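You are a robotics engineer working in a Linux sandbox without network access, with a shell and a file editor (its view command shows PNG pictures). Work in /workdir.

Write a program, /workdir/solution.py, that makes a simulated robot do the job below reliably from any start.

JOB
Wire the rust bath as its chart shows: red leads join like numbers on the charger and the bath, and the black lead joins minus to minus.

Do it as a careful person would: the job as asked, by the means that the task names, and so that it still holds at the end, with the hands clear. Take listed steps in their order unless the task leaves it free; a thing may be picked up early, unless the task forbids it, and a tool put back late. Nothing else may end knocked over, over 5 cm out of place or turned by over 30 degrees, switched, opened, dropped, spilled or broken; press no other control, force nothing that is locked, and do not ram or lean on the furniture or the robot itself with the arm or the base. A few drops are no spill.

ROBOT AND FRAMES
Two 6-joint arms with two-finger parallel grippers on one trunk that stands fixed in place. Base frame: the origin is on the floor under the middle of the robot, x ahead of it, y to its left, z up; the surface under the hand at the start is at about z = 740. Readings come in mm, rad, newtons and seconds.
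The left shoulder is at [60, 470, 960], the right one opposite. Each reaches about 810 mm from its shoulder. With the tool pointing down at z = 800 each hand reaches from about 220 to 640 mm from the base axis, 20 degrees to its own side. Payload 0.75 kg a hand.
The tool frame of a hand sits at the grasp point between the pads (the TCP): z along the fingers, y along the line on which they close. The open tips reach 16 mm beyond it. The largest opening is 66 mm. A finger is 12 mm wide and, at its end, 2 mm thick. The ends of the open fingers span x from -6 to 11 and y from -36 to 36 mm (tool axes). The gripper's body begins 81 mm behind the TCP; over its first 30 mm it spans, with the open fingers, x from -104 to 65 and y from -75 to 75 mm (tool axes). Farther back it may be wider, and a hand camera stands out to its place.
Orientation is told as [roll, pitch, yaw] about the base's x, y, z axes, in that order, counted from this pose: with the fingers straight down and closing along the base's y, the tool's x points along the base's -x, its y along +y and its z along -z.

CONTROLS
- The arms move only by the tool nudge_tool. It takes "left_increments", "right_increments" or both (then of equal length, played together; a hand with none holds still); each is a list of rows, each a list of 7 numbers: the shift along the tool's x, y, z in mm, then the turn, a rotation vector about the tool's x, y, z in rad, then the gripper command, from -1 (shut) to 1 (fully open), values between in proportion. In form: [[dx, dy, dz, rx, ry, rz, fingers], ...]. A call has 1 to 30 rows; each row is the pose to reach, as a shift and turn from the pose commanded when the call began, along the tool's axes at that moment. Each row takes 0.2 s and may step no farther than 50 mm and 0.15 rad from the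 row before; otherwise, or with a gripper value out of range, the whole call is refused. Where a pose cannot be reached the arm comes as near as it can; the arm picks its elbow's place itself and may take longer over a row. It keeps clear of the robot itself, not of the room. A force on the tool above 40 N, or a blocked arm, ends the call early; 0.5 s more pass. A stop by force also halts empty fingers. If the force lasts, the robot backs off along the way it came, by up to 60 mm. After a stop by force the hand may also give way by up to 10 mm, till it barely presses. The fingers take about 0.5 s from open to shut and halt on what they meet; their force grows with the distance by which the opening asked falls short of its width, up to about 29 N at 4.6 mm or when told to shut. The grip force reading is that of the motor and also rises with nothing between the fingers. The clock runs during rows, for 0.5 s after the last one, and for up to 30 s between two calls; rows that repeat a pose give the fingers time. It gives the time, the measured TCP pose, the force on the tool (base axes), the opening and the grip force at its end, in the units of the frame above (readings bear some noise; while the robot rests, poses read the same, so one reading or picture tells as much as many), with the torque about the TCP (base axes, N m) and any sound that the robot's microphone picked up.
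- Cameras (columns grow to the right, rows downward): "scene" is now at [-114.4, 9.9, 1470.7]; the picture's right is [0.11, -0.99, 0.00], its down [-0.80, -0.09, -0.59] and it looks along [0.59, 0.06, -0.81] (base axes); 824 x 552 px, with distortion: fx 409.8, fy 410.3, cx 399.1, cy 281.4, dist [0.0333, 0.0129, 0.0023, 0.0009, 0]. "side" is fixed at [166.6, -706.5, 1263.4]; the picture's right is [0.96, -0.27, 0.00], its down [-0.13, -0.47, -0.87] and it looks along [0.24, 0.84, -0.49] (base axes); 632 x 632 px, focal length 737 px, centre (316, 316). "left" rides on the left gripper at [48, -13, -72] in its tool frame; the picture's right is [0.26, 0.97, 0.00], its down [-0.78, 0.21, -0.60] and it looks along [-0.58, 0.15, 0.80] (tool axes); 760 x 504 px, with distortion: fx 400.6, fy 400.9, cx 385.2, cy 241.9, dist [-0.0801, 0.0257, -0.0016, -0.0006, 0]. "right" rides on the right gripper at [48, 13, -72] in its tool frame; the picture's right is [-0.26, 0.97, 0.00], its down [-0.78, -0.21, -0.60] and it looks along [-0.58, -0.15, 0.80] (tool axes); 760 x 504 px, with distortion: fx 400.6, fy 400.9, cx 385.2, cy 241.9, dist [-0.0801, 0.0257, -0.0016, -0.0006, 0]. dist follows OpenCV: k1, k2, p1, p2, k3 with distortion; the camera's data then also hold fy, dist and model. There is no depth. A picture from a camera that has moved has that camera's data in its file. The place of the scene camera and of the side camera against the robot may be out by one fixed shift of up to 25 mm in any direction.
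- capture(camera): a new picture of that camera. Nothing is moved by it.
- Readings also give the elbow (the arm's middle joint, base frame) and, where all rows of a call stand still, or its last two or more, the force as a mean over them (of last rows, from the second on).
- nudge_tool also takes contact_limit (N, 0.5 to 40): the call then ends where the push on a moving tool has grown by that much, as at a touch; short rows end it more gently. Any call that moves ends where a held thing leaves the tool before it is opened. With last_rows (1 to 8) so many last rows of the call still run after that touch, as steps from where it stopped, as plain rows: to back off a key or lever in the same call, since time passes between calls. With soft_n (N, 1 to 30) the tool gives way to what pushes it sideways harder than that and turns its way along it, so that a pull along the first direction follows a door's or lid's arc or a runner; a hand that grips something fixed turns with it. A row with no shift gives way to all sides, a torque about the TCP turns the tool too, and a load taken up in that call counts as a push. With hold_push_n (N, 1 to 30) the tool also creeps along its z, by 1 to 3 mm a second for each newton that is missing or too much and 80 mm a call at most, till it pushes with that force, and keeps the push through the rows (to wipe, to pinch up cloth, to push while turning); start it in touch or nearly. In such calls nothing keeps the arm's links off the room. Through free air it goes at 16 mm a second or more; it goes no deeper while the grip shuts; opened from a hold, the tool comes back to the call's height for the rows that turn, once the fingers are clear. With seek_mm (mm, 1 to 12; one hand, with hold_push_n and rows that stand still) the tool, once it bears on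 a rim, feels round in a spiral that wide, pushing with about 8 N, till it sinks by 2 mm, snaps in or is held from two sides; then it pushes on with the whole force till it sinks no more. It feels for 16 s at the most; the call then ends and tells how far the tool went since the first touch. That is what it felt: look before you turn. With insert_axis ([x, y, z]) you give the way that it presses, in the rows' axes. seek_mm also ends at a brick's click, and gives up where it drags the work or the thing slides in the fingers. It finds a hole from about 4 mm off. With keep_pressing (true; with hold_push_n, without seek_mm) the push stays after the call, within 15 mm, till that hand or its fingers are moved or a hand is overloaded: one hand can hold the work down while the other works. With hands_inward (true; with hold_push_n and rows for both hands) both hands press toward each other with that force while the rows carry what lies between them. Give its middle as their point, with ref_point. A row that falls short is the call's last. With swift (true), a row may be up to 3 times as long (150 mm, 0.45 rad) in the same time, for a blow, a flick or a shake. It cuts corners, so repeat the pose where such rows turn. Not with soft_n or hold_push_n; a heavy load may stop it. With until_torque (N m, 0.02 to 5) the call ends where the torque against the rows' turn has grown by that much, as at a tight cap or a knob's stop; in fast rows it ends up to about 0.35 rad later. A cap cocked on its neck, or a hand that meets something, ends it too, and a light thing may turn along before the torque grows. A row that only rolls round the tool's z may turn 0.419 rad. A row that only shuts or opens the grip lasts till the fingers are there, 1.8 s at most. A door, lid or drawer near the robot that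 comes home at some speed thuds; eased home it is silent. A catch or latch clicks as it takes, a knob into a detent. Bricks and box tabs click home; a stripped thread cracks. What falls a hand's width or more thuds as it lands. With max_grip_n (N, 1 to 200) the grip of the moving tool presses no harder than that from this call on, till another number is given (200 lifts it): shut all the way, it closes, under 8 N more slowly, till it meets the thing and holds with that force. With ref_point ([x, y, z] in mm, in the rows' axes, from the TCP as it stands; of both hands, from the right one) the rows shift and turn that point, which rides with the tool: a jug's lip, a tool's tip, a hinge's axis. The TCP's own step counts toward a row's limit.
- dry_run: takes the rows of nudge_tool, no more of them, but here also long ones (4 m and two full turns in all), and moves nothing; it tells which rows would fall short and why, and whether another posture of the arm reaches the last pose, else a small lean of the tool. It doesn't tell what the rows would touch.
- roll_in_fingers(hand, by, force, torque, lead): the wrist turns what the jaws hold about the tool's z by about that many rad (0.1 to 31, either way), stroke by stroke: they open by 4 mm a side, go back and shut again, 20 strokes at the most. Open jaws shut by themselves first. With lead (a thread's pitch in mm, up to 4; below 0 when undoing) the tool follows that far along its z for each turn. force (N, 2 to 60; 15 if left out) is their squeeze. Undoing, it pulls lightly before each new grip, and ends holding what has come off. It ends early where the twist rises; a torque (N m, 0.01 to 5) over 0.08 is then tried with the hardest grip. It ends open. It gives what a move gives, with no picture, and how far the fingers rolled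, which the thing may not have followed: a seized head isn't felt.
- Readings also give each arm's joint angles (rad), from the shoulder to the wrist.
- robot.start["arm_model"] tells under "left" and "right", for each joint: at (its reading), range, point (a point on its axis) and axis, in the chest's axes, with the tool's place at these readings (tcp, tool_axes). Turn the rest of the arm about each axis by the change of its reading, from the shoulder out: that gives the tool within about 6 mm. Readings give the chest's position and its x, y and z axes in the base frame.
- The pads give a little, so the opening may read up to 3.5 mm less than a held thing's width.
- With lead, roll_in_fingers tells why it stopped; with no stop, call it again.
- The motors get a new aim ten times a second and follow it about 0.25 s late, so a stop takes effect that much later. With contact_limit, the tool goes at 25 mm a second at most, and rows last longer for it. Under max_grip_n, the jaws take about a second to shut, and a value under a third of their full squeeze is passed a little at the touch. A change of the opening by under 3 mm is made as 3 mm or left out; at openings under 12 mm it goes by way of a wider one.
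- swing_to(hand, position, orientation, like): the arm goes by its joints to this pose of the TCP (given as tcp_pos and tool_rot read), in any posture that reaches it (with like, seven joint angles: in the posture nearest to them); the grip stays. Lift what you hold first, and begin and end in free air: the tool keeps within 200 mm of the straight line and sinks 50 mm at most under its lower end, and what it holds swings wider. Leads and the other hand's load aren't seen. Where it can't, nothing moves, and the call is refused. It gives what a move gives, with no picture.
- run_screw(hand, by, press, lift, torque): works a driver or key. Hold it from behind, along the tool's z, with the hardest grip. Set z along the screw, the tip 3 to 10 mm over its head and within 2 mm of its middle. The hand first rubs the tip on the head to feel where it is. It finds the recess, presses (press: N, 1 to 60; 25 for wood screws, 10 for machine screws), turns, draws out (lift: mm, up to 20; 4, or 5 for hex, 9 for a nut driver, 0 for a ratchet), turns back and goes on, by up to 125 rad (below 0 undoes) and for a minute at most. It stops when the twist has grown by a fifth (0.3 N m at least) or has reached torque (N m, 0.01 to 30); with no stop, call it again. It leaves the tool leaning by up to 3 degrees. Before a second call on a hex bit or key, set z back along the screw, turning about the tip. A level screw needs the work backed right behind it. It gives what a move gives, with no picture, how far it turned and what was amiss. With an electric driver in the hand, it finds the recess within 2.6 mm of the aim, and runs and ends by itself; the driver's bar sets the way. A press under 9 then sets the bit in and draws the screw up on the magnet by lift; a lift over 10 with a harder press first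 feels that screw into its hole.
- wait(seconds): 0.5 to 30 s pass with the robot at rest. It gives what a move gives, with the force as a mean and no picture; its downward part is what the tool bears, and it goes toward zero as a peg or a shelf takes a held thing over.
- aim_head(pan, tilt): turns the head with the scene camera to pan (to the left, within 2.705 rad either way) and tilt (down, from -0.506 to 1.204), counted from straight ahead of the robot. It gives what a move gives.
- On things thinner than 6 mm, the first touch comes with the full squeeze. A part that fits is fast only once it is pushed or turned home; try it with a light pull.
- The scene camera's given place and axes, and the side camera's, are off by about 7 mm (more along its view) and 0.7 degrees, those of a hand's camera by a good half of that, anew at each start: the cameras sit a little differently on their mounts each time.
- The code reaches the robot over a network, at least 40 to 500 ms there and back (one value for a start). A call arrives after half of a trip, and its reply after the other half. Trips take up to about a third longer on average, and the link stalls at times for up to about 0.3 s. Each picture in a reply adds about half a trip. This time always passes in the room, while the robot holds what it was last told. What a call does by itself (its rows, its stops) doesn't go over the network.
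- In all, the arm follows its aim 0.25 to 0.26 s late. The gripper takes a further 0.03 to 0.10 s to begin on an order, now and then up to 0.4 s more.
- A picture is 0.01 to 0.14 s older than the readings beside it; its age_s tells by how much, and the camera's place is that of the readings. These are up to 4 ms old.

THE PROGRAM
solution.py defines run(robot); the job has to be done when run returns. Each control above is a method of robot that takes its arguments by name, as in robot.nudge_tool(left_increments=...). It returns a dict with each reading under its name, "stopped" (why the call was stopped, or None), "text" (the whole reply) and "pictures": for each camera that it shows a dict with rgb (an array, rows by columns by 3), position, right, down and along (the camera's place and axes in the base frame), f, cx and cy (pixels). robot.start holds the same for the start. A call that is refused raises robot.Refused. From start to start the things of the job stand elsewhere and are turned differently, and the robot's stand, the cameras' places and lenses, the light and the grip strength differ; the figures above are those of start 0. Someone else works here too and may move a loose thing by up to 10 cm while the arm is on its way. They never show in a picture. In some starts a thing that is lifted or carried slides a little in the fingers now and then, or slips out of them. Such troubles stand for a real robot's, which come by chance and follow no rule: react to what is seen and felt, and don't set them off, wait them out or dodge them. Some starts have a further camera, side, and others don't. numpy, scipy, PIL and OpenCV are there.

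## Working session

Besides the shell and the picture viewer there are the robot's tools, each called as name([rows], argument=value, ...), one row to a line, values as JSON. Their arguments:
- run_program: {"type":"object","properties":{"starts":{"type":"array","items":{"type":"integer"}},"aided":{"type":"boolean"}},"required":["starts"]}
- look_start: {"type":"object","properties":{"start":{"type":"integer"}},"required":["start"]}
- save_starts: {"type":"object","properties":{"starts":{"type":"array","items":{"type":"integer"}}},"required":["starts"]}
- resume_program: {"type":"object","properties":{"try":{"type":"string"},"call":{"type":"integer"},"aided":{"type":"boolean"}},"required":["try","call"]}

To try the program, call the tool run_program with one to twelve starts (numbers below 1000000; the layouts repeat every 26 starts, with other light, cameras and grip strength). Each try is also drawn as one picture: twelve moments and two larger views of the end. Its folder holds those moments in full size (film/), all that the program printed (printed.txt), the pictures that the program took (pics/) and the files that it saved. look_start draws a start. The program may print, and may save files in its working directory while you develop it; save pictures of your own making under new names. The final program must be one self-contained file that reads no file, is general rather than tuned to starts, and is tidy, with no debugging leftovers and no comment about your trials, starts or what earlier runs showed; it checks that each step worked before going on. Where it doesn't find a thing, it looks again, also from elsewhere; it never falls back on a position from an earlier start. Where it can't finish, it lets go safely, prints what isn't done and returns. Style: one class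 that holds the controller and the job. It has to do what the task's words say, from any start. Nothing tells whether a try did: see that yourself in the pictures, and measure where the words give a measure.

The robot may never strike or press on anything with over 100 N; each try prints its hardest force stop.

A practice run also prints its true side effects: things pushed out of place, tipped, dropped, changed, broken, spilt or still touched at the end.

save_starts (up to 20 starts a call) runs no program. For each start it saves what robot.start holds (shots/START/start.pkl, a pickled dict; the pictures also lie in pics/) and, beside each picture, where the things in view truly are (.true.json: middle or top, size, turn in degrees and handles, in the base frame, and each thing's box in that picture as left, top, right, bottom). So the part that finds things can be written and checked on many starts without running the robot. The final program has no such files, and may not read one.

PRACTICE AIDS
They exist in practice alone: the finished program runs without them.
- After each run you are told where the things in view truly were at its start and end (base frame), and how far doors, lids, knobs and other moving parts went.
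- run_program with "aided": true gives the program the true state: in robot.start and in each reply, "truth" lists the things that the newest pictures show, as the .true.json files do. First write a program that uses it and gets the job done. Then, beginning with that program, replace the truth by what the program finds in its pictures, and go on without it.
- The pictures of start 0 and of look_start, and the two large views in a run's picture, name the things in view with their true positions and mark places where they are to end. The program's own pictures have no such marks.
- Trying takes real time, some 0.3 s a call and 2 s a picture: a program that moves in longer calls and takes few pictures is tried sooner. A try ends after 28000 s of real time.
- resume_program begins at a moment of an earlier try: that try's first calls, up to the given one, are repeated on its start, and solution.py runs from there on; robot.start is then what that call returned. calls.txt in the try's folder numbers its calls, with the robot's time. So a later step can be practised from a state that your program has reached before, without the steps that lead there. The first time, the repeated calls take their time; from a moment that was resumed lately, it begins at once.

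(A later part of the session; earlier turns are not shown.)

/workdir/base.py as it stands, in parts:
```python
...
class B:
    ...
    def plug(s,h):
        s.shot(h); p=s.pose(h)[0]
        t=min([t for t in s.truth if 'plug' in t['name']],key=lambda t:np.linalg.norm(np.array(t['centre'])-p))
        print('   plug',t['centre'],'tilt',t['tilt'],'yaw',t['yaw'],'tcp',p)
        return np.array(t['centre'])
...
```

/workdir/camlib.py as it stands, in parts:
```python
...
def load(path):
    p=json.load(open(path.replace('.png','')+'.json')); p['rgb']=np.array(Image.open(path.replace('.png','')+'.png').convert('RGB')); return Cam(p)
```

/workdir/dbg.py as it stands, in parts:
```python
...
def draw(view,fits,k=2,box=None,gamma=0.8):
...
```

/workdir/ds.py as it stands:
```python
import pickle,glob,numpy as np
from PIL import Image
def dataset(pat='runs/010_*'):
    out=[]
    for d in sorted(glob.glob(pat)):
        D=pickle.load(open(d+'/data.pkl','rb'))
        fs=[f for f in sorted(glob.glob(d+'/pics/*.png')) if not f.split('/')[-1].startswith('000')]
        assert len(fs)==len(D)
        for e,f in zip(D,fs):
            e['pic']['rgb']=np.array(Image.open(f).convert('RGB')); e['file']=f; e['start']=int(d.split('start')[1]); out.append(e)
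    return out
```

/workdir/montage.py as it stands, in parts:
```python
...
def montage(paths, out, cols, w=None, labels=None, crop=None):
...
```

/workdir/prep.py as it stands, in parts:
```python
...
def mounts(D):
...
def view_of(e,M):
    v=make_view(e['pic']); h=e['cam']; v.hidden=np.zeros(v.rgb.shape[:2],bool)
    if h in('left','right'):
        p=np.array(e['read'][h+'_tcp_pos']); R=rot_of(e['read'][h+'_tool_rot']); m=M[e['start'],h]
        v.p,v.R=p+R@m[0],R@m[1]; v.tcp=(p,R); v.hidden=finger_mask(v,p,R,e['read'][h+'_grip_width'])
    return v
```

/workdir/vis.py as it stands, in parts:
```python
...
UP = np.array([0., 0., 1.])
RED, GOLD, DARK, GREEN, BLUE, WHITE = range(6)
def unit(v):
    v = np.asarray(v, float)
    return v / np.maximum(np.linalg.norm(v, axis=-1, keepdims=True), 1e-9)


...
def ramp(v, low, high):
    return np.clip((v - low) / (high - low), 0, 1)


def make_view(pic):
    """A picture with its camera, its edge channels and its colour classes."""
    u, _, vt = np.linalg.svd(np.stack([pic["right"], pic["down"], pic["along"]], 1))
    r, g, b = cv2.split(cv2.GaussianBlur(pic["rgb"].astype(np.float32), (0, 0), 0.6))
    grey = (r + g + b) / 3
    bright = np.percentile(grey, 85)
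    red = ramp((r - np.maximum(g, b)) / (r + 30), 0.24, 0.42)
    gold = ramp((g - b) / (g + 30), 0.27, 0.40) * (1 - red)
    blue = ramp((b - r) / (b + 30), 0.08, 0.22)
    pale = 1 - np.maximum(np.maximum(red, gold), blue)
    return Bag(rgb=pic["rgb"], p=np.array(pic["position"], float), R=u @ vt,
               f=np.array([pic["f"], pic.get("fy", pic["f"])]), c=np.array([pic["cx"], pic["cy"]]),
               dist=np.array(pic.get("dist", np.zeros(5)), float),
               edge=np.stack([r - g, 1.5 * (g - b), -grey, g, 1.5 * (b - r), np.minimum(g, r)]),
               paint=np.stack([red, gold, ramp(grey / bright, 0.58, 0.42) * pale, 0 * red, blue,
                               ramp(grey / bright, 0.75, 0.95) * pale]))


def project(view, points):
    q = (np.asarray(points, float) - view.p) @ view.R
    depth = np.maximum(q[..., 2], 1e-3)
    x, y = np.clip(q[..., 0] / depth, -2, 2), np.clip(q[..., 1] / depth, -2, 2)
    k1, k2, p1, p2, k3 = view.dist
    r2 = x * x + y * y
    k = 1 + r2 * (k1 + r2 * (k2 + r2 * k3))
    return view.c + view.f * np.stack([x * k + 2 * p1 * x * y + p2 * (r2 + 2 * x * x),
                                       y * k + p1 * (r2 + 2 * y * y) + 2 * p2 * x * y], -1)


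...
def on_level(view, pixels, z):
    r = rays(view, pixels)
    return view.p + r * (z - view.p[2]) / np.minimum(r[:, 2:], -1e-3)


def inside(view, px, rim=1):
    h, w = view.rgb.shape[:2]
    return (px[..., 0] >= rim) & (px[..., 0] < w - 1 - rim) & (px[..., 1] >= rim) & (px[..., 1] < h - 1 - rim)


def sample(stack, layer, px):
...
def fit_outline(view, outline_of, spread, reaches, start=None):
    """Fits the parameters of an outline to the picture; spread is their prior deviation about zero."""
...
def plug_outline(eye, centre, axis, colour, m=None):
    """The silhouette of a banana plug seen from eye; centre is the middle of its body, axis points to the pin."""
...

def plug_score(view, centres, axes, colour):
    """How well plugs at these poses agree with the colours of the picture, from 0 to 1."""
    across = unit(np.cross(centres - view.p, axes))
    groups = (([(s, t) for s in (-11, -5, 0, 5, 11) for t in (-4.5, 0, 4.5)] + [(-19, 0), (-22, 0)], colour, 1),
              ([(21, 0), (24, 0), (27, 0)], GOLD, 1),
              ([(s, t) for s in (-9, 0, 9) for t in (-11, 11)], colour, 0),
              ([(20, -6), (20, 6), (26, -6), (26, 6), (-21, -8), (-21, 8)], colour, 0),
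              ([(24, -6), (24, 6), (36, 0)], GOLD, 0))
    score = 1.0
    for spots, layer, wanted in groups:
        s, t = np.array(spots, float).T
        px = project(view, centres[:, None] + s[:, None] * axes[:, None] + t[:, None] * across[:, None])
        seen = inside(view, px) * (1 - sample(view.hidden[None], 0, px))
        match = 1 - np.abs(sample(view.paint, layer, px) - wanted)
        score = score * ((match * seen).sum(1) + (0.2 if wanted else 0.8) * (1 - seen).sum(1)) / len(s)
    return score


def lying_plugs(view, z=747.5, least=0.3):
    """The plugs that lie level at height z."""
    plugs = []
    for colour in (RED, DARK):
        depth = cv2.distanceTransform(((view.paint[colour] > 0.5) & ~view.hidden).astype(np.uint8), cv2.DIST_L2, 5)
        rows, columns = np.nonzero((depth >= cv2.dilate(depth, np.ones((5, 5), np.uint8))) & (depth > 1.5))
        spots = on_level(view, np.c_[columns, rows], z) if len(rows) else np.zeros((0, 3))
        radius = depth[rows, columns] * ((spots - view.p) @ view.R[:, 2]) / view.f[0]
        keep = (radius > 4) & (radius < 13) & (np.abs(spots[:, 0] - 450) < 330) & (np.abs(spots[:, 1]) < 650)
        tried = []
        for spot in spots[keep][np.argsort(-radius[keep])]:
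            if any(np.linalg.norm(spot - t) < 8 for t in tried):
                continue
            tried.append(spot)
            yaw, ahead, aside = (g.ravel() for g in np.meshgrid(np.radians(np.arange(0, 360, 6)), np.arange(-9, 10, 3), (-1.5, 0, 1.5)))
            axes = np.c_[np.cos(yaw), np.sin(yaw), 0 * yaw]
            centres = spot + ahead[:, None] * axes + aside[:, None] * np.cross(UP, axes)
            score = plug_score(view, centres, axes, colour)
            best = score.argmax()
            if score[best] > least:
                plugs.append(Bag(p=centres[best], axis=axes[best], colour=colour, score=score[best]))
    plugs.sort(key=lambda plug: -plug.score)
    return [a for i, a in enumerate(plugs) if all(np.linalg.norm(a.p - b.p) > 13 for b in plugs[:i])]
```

View /workdir/v/a.png

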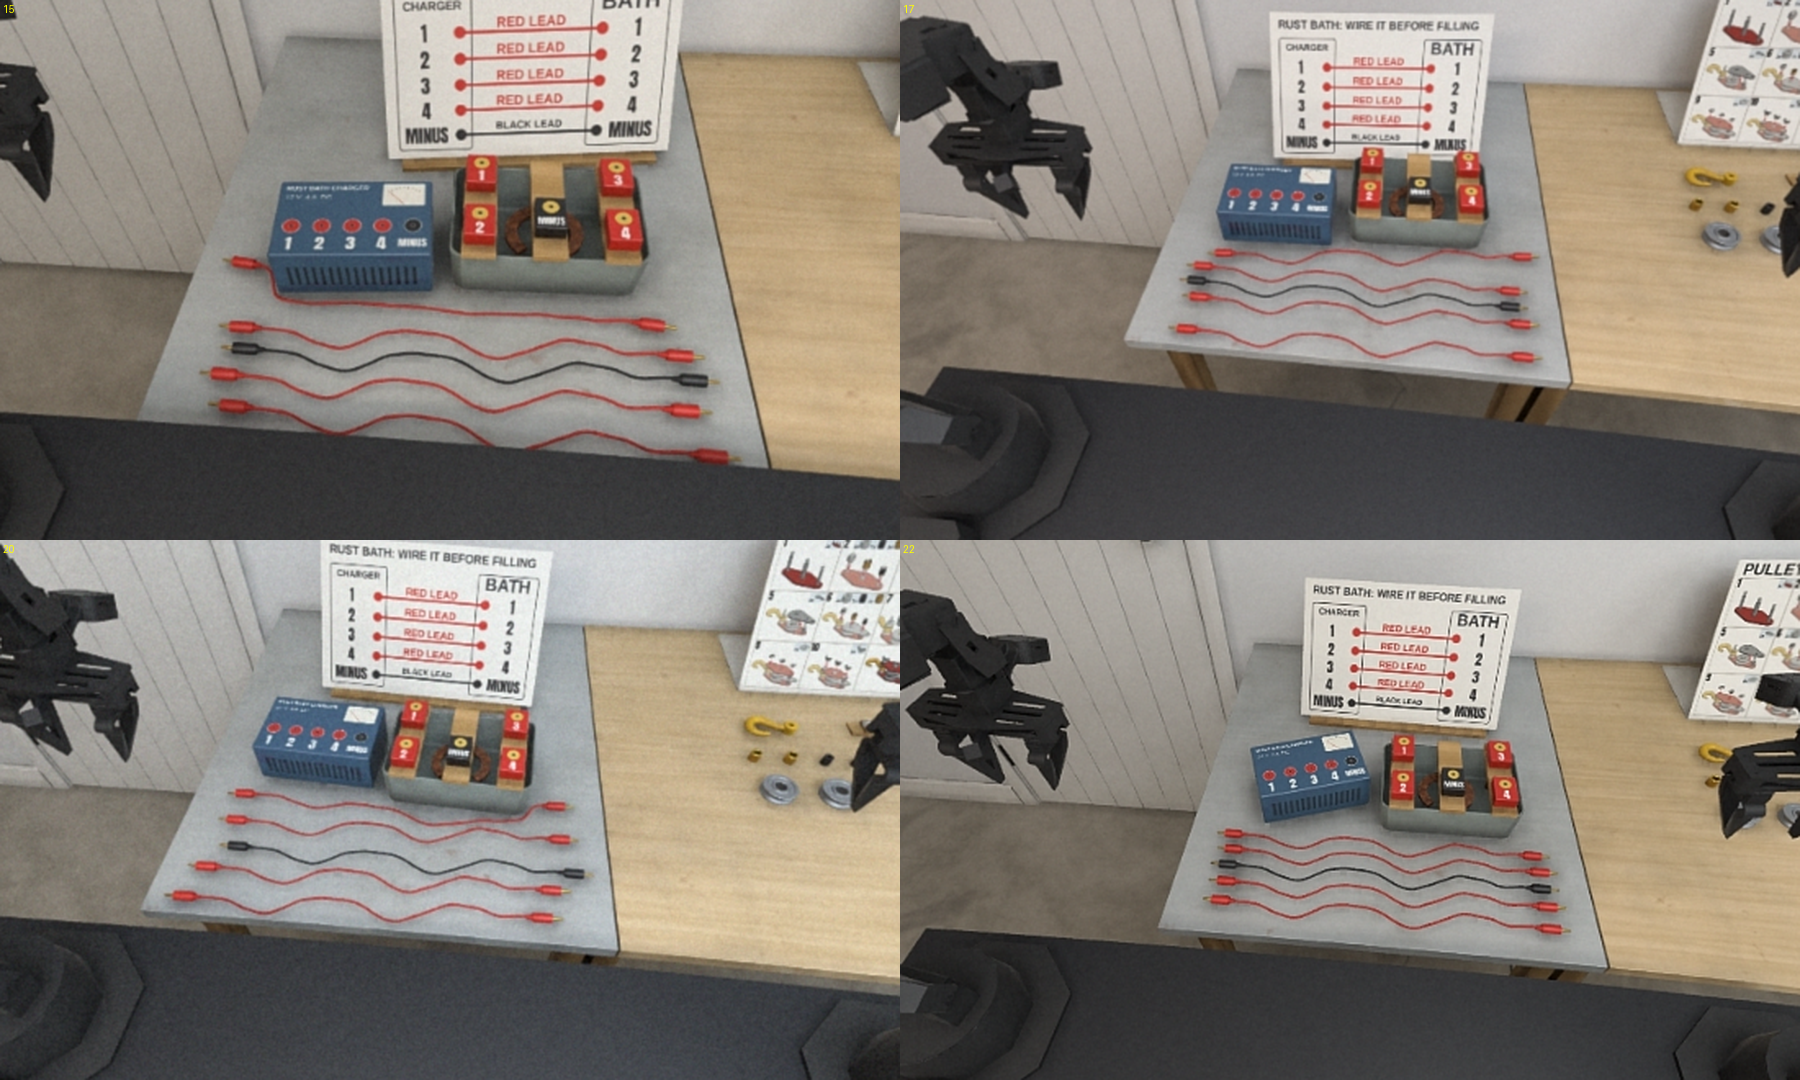

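View /workdir/v/b.png

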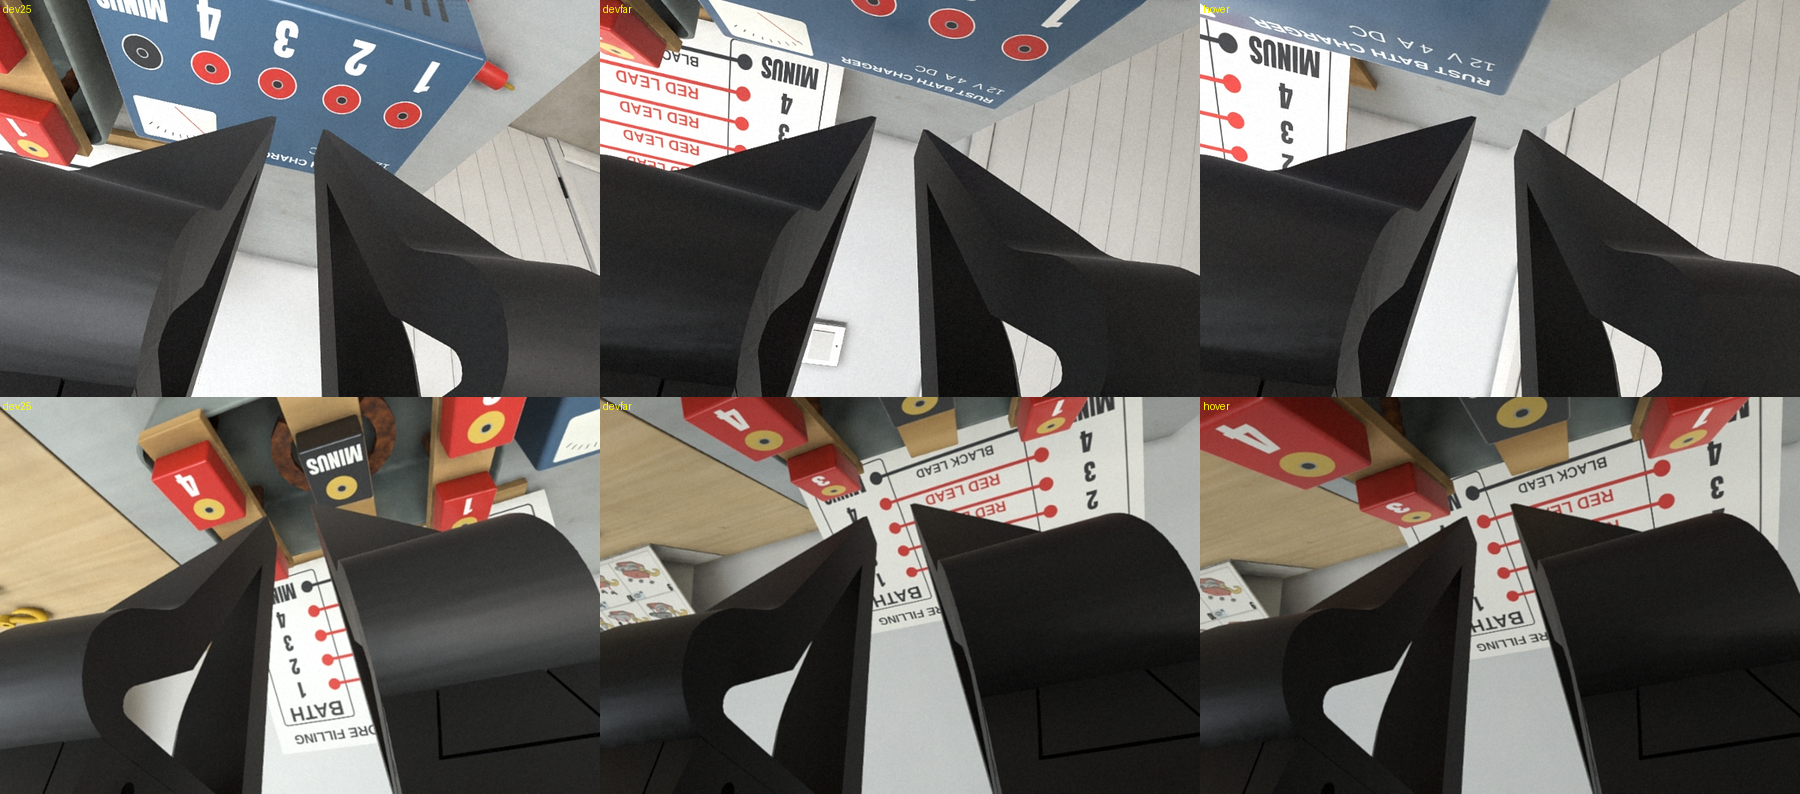

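```bash
cd /workdir && cat an1.py; python3 - <<'E'
import pickle,json,glob,numpy as np
s=pickle.load(open('shots/0/start.pkl','rb'))
print(s.keys()); print(json.dumps(s['arm_model'])[:2500])
print(glob.glob('shots/0/*'),glob.glob('shots/0/pics/*'))
t=json.load(open(glob.glob('shots/0/pics/*scene*.true.json')[0])); print(str(t)[:900])
E
```

```text
from camlib import *
from base import *
from scipy.optimize import least_squares
np.set_printoptions(precision=1,suppress=True,linewidth=200)
for i in range(26):
  s=pickle.load(open(f'shots/{i}/start.pkl','rb')); o=''
  for h in ['left','right','scene']:
    c=Cam(s['pictures'][h]); H,W=c.rgb.shape[:2]
    T=[t for t in json.load(open(f'shots/{i}/pics/000_{h}.true.json'))['things'] if 'plug' in t['name'] and 'box' in t and t['box'][0]>1 and t['box'][1]>1 and t['box'][2]<W-2 and t['box'][3]<H-2]
    if len(T)<4: o+=' | -'; continue
    P=np.array([t['centre'] for t in T]); uv=np.array([[(t['box'][0]+t['box'][2])/2,(t['box'][1]+t['box'][3])/2] for t in T])
    c0,Rc=c.c.copy(),c.R.copy()
    def f(x):
        c.c=c0+x[:3]; c.R=rv(np.radians(x[3:]))@Rc
        return np.r_[(c.proj(P)-uv).ravel(),x[:3]/(20 if h=='scene' else 8),x[3:]/(0.7 if h=='scene' else 4)]
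    r=least_squares(f,np.zeros(6)); o+=f' | {len(T)} {r.x}'
  p=s['pictures']['scene']
  print(i,o,p['position'],p['f'],s['pictures']['left']['f'],s['pictures']['left']['rgb'].shape[:2])
dict_keys(['stopped', 'text', 'time_s', 'left_tcp_pos', 'left_tool_rot', 'left_force', 'left_wrist_torque', 'left_grip_width', 'left_grip_force', 'left_joint angles', 'left_elbow', 'right_tcp_pos', 'right_tool_rot', 'right_force', 'right_wrist_torque', 'right_grip_width', 'right_grip_force', 'right_joint angles', 'right_elbow', 'chest position', 'chest axes', 'head pan, tilt', 'pictures', 'arm_model'])
{"left": {"at": [1.04929, 0.24923, 0.0, 1.16815, 0.00087, 1.73713, 1.04824], "range": [[-3.05433, 3.05433], [-1.81514, 1.22173], [0.0, 0.0], [0.03491, 3.10669], [-3.05433, 3.05433], [-1.8326, 2.19911], [-3.05433, 3.05433]], "point": [[60.0, 470.0, -48.1], [60.0, 470.0, 0.0], [60.0, 470.0, 0.0], [125.6, 355.8, 276.0], [224.1, 184.4, 306.6], [273.3, 98.7, 321.9], [272.6, 99.9, 217.1]], "axis": [[0.0, 0.0, -1.0], [0.8671, 0.4982, 0.0], [0.0, 0.0, 0.0], [0.8671, 0.4982, 0.0], [-0.4923, 0.8569, -0.1528], [0.8671, 0.4981, -0.0008], [0.0071, -0.0108, 0.9999]], "slides": [false, false, false, false, false, false, false], "tcp": [272.0, 100.9, 122.2], "tool_axes": [[-1.0, 0.0004, 0.0063], [0.0004, 0.9999, 0.0108], [-0.0063, 0.0108, -0.9999]]}, "right": {"at": [0.90478, 0.29164, 0.0, 1.22941, 0.00122, 1.63206, 0.90321], "range": [[-3.05433, 3.05433], [-1.81514, 1.22173], [0.0, 0.0], [0.03491, 3.10669], [-3.05433, 3.05433], [-1.8326, 2.19911], [-3.05433, 3.05433]], "point": [[60.0, -470.0, -48.0], [60.0, -470.0, 0.0], [60.0, -470.0, 0.0], [148.5, -357.3, 270.2], [271.9, -200.3, 280.2], [333.6, -121.7, 285.2], [332.8, -122.6, 180.4]], "axis": [[0.0, 0.0, 1.0], [-0.7863, 0.6178, 0.0], [0.0, 0.0, 0.0],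 [-0.7863, 0.6178, 0.0], [0.617, 0.7854, 0.0498], [-0.7864, 0.6178, 0.0012], [-0.008, -0.0083, -0.9999]], "slides": [false, false, false, false, false, false, false], "tcp": [332.1, -123.4, 85.4], "tool_axes": [[-1.0, -0.0009, 0.0072], [-0.001, 1.0, -0.0083], [-0.0072, -0.0083, -0.9999]]}}
['shots/0/start.pkl', 'shots/0/pics'] ['shots/0/pics/000_scene.png', 'shots/0/pics/000_left.json', 'shots/0/pics/000_left.png', 'shots/0/pics/000_side.true.json', 'shots/0/pics/000_scene.json', 'shots/0/pics/000_scene.true.json', 'shots/0/pics/000_right.true.json', 'shots/0/pics/000_right.png', 'shots/0/pics/000_left.true.json', 'shots/0/pics/000_side.json', 'shots/0/pics/000_right.json', 'shots/0/pics/000_side.png']
{'time_s': 0.0, 'things': [{'name': 'red lead', 'centre': [229.0, 30.0, 743.0], 'corners': [[232.0, 274.0, 747.0], [225.0, -214.0, 747.0], [225.0, -214.0, 747.0], [232.0, 274.0, 747.0]], 'top_z': 748.0, 'box': [288, 353, 544, 383]}, {'name': 'red banana plug', 'centre': [233.0, 299.0, 747.0], 'size': [15.0, 15.0, 54.0], 'yaw': 178.0, 'tilt': 90, 'foot_top_z': [740.0, 755.0], 'box': [261, 348, 289, 357]}, {'name': 'red banana plug', 'centre': [225.0, -239.0, 747.0], 'size': [15.0, 15.0, 54.0], 'yaw': 177.0, 'tilt': 90, 'foot_top_z': [740.0, 755.0], 'box': [543, 379, 574, 390]}, {'name': 'red lead', 'centre': [272.0, 58.0, 743.0], 'corners': [[269.0, 302.0, 747.0], [276.0, -186.0, 747.0], [276.0, -186.0, 747.0], [269.0, 302.0, 747.0]], 'top_z': 748.0, 'box': [279, 335, 526, 359]}, {'name': 'red banana plug', 'centre': [269.0, 327.0, 747.0], 'size': [15.0, 15.0, 54.0], 'yaw': 179.0, 'tilt':
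```

```bash
cd /workdir && cat > an2.py <<'E'
import json,glob,numpy as np
np.set_printoptions(precision=0,suppress=True,linewidth=200)
L={}
for i in range(26):
    T=[t for f in glob.glob(f'shots/{i}/pics/*.true.json') for t in json.load(open(f))['things']]
    d={t['name']:t for t in T if t['name'] in('blue charger','grey rust bath')}
    P=sorted({tuple(t['centre'][:2]) for t in T if 'plug' in t['name']})
    L[i]=(d,P)
    o=f'{i:2d} '
    for n,sh,loc,z in(('blue charger',470,[(-16,76),(-16,-76)],820),('grey rust bath',-470,[(49,85),(-37,85),(-21,0)],846)):
        if n not in d: o+=' ---- |'; continue
        c=np.array(d[n]['centre'][:2]); a=np.radians((d[n]['yaw']+90+90)%180-90); Q=np.array([[np.cos(a),-np.sin(a)],[np.sin(a),np.cos(a)]])
        o+=f' {c} {np.degrees(a):3.0f}'
        for l in loc:
            s=c+Q@l; v=s-[60,sh]; hz=z+22+30+128-960
            o+=f' {np.hypot(np.linalg.norm(v)-153,hz):.0f}/{np.hypot(np.linalg.norm(v-[153,0]),hz):.0f}'
        o+=' |'
    print(o,'plugx',min(p[0] for p in P),max(p[0] for p in P))
import pickle; pickle.dump(L,open('layouts.pkl','wb'))
E
python3 an2.py
```

```text
 0  ---- | [516. -92.]   0 536/585 476/538 428/476 | plugx 225.0 427.0
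 1  ---- | [556.  21.]  -2 644/700 590/658 535/591 | plugx 273.0 444.0
 2  [582.  60.]   2 453/486 552/604 | ---- | plugx 270.0 447.0
 3  ---- | [545. -32.]   0 598/650 540/604 490/541 | plugx 272.0 435.0
 4  [586. 212.]   5 385/398 465/496 | ---- | plugx 273.0 481.0
 5  ---- | [545. -82.]   0 564/611 503/561 457/502 | plugx 277.0 435.0
 6  [533. 120.]   0 382/411 473/525 | ---- | plugx 236.0 431.0
 7  [547. 225.]   5 344/357 425/459 | ---- | plugx 298.0 493.0
 8  ---- | [550. -91.]   1 562/607 498/555 455/498 | plugx 274.0 440.0
 9  [525. 168.]   0 352/375 436/482 | ---- | plugx 288.0 435.0
10  ---- | [ 495. -132.]   0 494/541 433/493 387/432 | plugx 238.0 385.0
11  [538. 178.]   1 358/378 441/483 | ---- | plugx 304.0 445.0
12  [506. 121.]  -2 361/393 451/507 | ---- | plugx 238.0 429.0
13  [501. 173.]  16 314/342 432/478 | ---- | plugx 242.0 385.0
14  ---- | [514. -34.]  -6 577/631 527/595 468/524 | plugx 232.0 430.0
15  [482. 168.]   5 309/338 409/461 | ---- | plugx 227.0 454.0
16  ---- | [563.  18.]   0 646/701 589/656 537/592 | plugx 278.0 448.0
17  [585. 226.]   2 383/394 453/483 | ---- | plugx 321.0 532.0
18  [539. 163.]   5 362/384 456/499 | ---- | plugx 272.0 435.0
19  ---- | [498. -74.]  -2 536/590 481/548 428/481 | plugx 227.0 385.0
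20  ---- | [551.  28.]  -3 646/703 594/663 537/595 | plugx 269.0 494.0
21  ---- | [507.  20.]   3 609/673 553/630 500/564 | plugx 241.0 422.0
22  [557. 125.]  19 384/414 508/552 | ---- | plugx 297.0 435.0
23  [560. 171.]  10 372/393 473/512 | ---- | plugx 284.0 435.0
24  [492. 113.]  -4 355/390 445/504 | ---- | plugx 233.0 387.0
25  [549. 263.]  -2 343/350 398/427 | ---- | plugx 294.0 473.0
```

```bash
cd /workdir
cat > t2.py <<'E'
from prep import *
D=dataset(); M=mounts(D); ims=[]
for e in D:
    if e['tag'] not in('tilt','survey'): continue
    if e['cam']=='right' and e['start']!=15: continue
    v=view_of(e,M)
    T=[np.array(x['centre']) for x in e['truth'] if x['name']=='black banana plug']
    if not T: continue
    u=project(v,T[0]); r=20 if e['cam']=='scene' else 100
    im=Image.fromarray(v.rgb).crop((int(u[0]-r),int(u[1]-r),int(u[0]+r),int(u[1]+r))).resize((240,240),Image.BICUBIC)
    ims.append(im)
montage(ims,'v/a.png',7)
E
python3 t2.py
```

```text
(no output)
```

View /workdir/v/a.png

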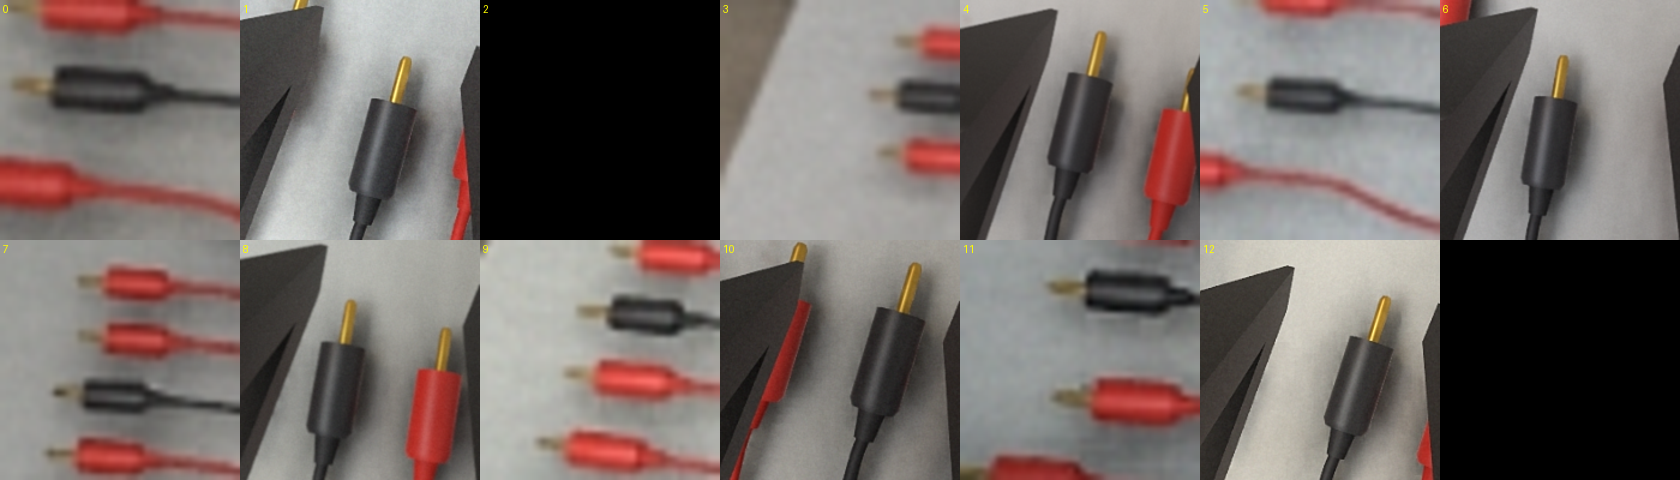

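```bash
cd /workdir && python3 - <<'E'
s=open('vis.py').read()
a=s.index('def make_view'); b=s.index('def project')
s=s[:a]+'''def make_view(pic):
    """A picture with its camera, its edge channels and its colour classes."""
    u, _, vt = np.linalg.svd(np.stack([pic["right"], pic["down"], pic["along"]], 1))
    rgb = cv2.GaussianBlur(pic["rgb"].astype(np.float32), (0, 0), 0.6)
    few = rgb[::4, ::4].reshape(-1, 3) + 1
    tint = few / few.mean(1, keepdims=True)
    neutral = (np.abs(tint - 1).max(1) < 0.12) & (few.mean(1) > 85)
    bright = 170.
    if neutral.sum() > 200:
        rgb /= np.median(tint[neutral], 0).astype(np.float32)
        bright = np.median(few[neutral].mean(1))
    r, g, b = cv2.split(rgb)
    grey = (r + g + b) / 3
    red = ramp((r - np.maximum(g, b)) / (r + 30), 0.24, 0.42)
    gold = ramp((g - b) / (g + 30), 0.07, 0.2) * (1 - red)
    blue = ramp((b - r) / (b + 30), 0.08, 0.2)
    pale = 1 - np.maximum(np.maximum(red, gold), blue)
    return Bag(rgb=pic["rgb"], p=np.array(pic["position"], float), R=u @ vt, hidden=np.zeros(r.shape, bool),
               f=np.array([pic["f"], pic.get("fy", pic["f"])]), c=np.array([pic["cx"], pic["cy"]]),
               dist=np.array(pic.get("dist", np.zeros(5)), float),
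               edge=np.stack([r - g, 1.5 * (g - b), -110 * np.log(grey + 15), g, 1.5 * (b - r), np.minimum(g, r)]),
               paint=np.stack([red, gold, ramp(grey / bright, 0.66, 0.5) * pale, 0 * red, blue,
                               ramp(grey / bright, 0.6, 0.85) * pale]))


'''+s[b:]
a=s.index('def plug_score')
s=s[:a]+'''def plug_score(view, centres, axes, colour):
    """How well plugs at these poses agree with the colours of the picture, from 0 to 1."""
    across = unit(np.cross(centres - view.p, axes))
    groups = (([(s, t) for s in (-11, -5, 0, 5, 11) for t in (-4.5, 0, 4.5)], colour, 1, 0),
              ([(-18, 0), (-21, 0)], colour, 1, 0.3),
              ([(20, 0), (23, 0), (26, 0)], GOLD, 1, 0.25),
              ([(s, t) for s in (-9, 0, 9) for t in (-11.5, 11.5)], colour, 0, 0),
              ([(19, -6), (19, 6), (25, -6), (25, 6), (-21, -9), (-21, 9), (25, 0), (34, 0)], colour, 0, 0),
              ([(24, -7), (24, 7), (37, 0)], GOLD, 0, 0.6))
    score = 1.0
    for spots, layer, wanted, floor in groups:
        s, t = np.array(spots, float).T
        px = project(view, centres[:, None] + s[:, None] * axes[:, None] + t[:, None] * across[:, None])
        seen = inside(view, px) * (1 - sample(view.hidden[None], 0, px))
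        match = 1 - np.abs(sample(view.paint, layer, px) - wanted)
        score = score * (floor + (1 - floor) * (match * seen + (0.2 if wanted else 0.8) * (1 - seen)).mean(1))
    return score


def fit_lying(view, plug, lift=6.):
    """Sharpens the pose of a lying plug on its outline; the range along the line of sight is left free by lift."""
    side = np.cross(UP, plug.axis)

    def pose(x):
        return plug.p + x[:3], unit(plug.axis + x[3] * side + x[4] * UP)

    reach = max(2., 3 * view.f[0] / np.linalg.norm(plug.p - view.p))
    fit = fit_outline(view, lambda x: plug_outline(view.p, *pose(x), plug.colour), [4, 4, lift, .15, .03],
                      [reach, max(2., reach / 2), 2, 2])
    p, axis = pose(fit.x)
    return Bag(p=p, axis=axis, colour=plug.colour, score=plug.score, fit=fit)


def lying_plugs(view, z=747.5, least=0.4):
    """The plugs that lie level at height z."""
    yaw, ahead, aside = (g.ravel() for g in np.meshgrid(np.radians(np.arange(0, 360, 6)), np.arange(-8, 9, 2), np.arange(-3, 4, 1.5)))
    axes = np.c_[np.cos(yaw), np.sin(yaw), 0 * yaw]
    shifts = ahead[:, None] * axes + aside[:, None] * np.cross(UP, axes)
    plugs = []
    for colour in (RED, DARK):
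        depth = cv2.distanceTransform(((view.paint[colour] > 0.5) & ~view.hidden).astype(np.uint8), cv2.DIST_L2, 5)
        rows, columns = np.nonzero((depth >= cv2.dilate(depth, np.ones((5, 5), np.uint8))) & (depth > 1.5))
        spots = on_level(view, np.c_[columns, rows], z) if len(rows) else np.zeros((0, 3))
        radius = depth[rows, columns] * ((spots - view.p) @ view.R[:, 2]) / view.f[0]
        keep = (radius > 4) & (radius < 14) & (np.abs(spots[:, 0] - 450) < 300) & (np.abs(spots[:, 1]) < 600)
        tried = np.zeros((0, 3))
        for spot in spots[keep][np.argsort(-radius[keep])]:
            if (np.linalg.norm(tried - spot, axis=1) < 7).any():
                continue
            tried = np.vstack([tried, spot])
            score = plug_score(view, spot + shifts, axes, colour)
            best = score > 0.9 * score.max()
            best &= axes @ axes[score.argmax()] > 0
            if score.max() > least:
                plugs.append(Bag(p=spot + shifts[best].mean(0), axis=unit(axes[best].mean(0)), colour=colour, score=score.max()))
    plugs.sort(key=lambda plug: -plug.score)
    return [a for i, a in enumerate(plugs) if all(np.linalg.norm(a.p - b.p) > 14 for b in plugs[:i])]
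'''
open('vis.py','w').write(s)
E
cat > t1.py <<'E'
from prep import *
import time
D=dataset(); M=mounts(D); ims=[]
for e in D:
    if e['tag'] not in('survey','high','vert','tilthigh','tilt','tiltlow','r0'): continue
    v=view_of(e,M); t=time.time(); P=lying_plugs(v,least=.25); t=time.time()-t
    T=np.array([x['centre'] for x in e['truth'] if 'plug' in x['name']])
    P=[fit_lying(v,p) for p in P]
    if e['start'] in (22,) or e['tag']=='survey': print(e['start'],e['tag'],e['cam'],len(T),'%.1fs'%t,' '.join('%s%d/%d/%d'%('RGK'[p.colour],p.score*100,p.fit.good.mean()*100,np.linalg.norm(T-p.p-3*p.axis,axis=1).min()) for p in P))
    if e['start']==15 and e['tag'] in('tilt','tiltlow'):
        ims.append(draw(v,[p.fit for p in P],k=1.2,box=(180,0,580,300)))
montage(ims,'v/a.png',4)
E
python3 t1.py
```

```text
15 survey scene 10 1.8s R92/98/24 R90/97/25 R85/94/22 R83/90/20 R77/84/17 R72/89/20 K69/86/19 K65/92/12 R64/85/19 K59/51/342 R56/43/220 R54/79/23 R51/40/304 R50/38/323 R49/53/326 R48/40/319 R47/39/223 R38/45/372 R37/33/158 K37/47/256 K37/36/220 R36/41/262 R36/40/288 K35/45/236 R35/64/297 K34/58/270 R34/60/191 K33/43/322 R33/39/204 R31/56/285 K31/27/215 R30/36/335 K30/8/357 R29/26/159 R29/36/338 R28/53/306 R26/33/264 R26/48/360
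17 survey scene 10 1.0s R51/94/30 R49/57/189 R45/55/295 R44/50/193 R44/54/320 R37/85/29 K34/45/208 R33/71/37 R32/46/263 R31/43/127 K31/77/29 R31/72/37 R31/44/291 R30/75/32 K28/30/214 R28/73/31 R27/38/142 R26/72/15 K26/21/248 K25/46/334 R25/63/283 K25/45/238
20 survey scene 10 1.5s R73/97/20 R70/94/19 R50/47/291 K49/88/20 K49/79/22 R46/45/315 R45/44/181 R45/82/22 R44/53/160 R43/58/377 R42/79/23 R42/58/272 K42/53/194 K41/55/103 K40/42/234 R39/77/20 K36/54/147 K34/51/314 R33/41/138 R31/45/257 R30/72/24 R30/69/21 K29/51/444 R28/50/267 R28/44/216 K28/41/218 R27/66/274 R26/60/238 R26/63/141 R26/40/287 R25/65/158 K25/31/290 R25/41/363
22 survey scene 10 1.6s R71/95/20 R57/88/20 R57/88/18 R55/80/21 R50/62/158 R47/51/274 R45/45/300 R44/42/169 R40/77/18 R38/52/111 K37/57/187 R36/77/22 R36/41/348 K36/75/15 K35/50/223 K35/79/21 R34/73/17 R34/53/251 R34/74/12 R33/62/236 K32/54/327 R32/37/365 R31/46/205 R31/39/273 R30/67/135 K29/36/202 K28/62/231 R28/40/261 R28/41/117 R27/68/262 R26/29/207 K26/38/200
22 high left 10 0.6s R100/95/13 R100/95/10 R100/94/9 R99/96/14 K74/43/11 K38/35/142 K29/21/288 K27/16/219 K26/19/149 K25/15/183
22 high right 10 0.7s R100/100/8 R100/100/7 R94/82/14 R94/94/11 K93/81/10 R55/21/193 K48/21/238 K45/16/253 K43/28/197 K43/25/167 K41/23/217 K37/14/138 R36/32/222 R36/16/268 K31/18/229 R31/31/66 K28/9/264 R28/42/260
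22 vert left 10 0.2s R100/92/3 K69/68/6 R69/81/9 R29/50/4 K27/2/100 R25/60/8
22 vert right 10 0.3s R100/92/6 R95/82/3 R94/92/8 K94/80/2 R92/91/4 K25/3/55
22 tilthigh left 10 0.1s R100/91/13 R100/89/11 R100/91/11 K75/36/10
22 tilthigh right 10 0.2s R100/91/7 R100/94/11 R100/94/10 K95/75/7
22 tilt left 10 0.1s R96/91/10 K82/35/9
22 tilt right 10 0.1s K96/77/11 R83/72/10
22 tiltlow left 10 0.1s R98/81/10 K30/6/12 R25/49/8
22 tiltlow right 10 0.1s R100/85/7
22 r0 left 10 0.3s R100/91/12 R100/91/11 K81/40/13
22 r0 right 10 0.5s R100/94/9 R100/95/8 K99/95/10 K62/37/114 K54/43/273 R53/43/244 R42/26/214 K38/20/202 K38/22/165 K36/18/139 K35/20/217 K33/26/241 R32/34/329 R31/23/212 K25/12/269
3 survey scene 10 1.6s R75/98/18 R74/97/16 R73/95/19 R62/92/18 K56/90/14 R51/57/203 R50/81/14 R48/48/324 R47/47/302 K47/83/8 R46/84/18 R45/45/210 R40/78/27 R39/78/11 K36/55/336 R35/53/150 K35/51/241 R34/47/262 R33/52/196 K33/26/232 R32/43/151 R32/48/289 K31/55/212 R31/45/248 R30/30/141 K29/55/235 K29/47/384 R29/45/351 R28/56/283 K28/23/254 K27/30/260 R27/68/175 R26/26/328 R25/63/374
6 survey scene 10 1.7s R96/95/28 R91/91/22 K91/94/2 R91/97/24 R85/87/24 R84/96/31 K84/96/8 R82/94/30 R74/94/32 R72/89/34 R55/45/234 R47/46/354 R46/45/335 R46/42/241 K41/56/391 K41/58/267 R36/40/172 R35/60/313 K35/50/372 R35/65/206 K34/42/246 K34/65/297 R33/42/293 R33/40/314 R32/33/181 K32/49/270 R30/67/315 R30/41/364 R29/45/395 K28/34/246 R28/28/172 R27/21/272 R27/37/382 K27/35/279 R26/47/336 R26/31/287
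```

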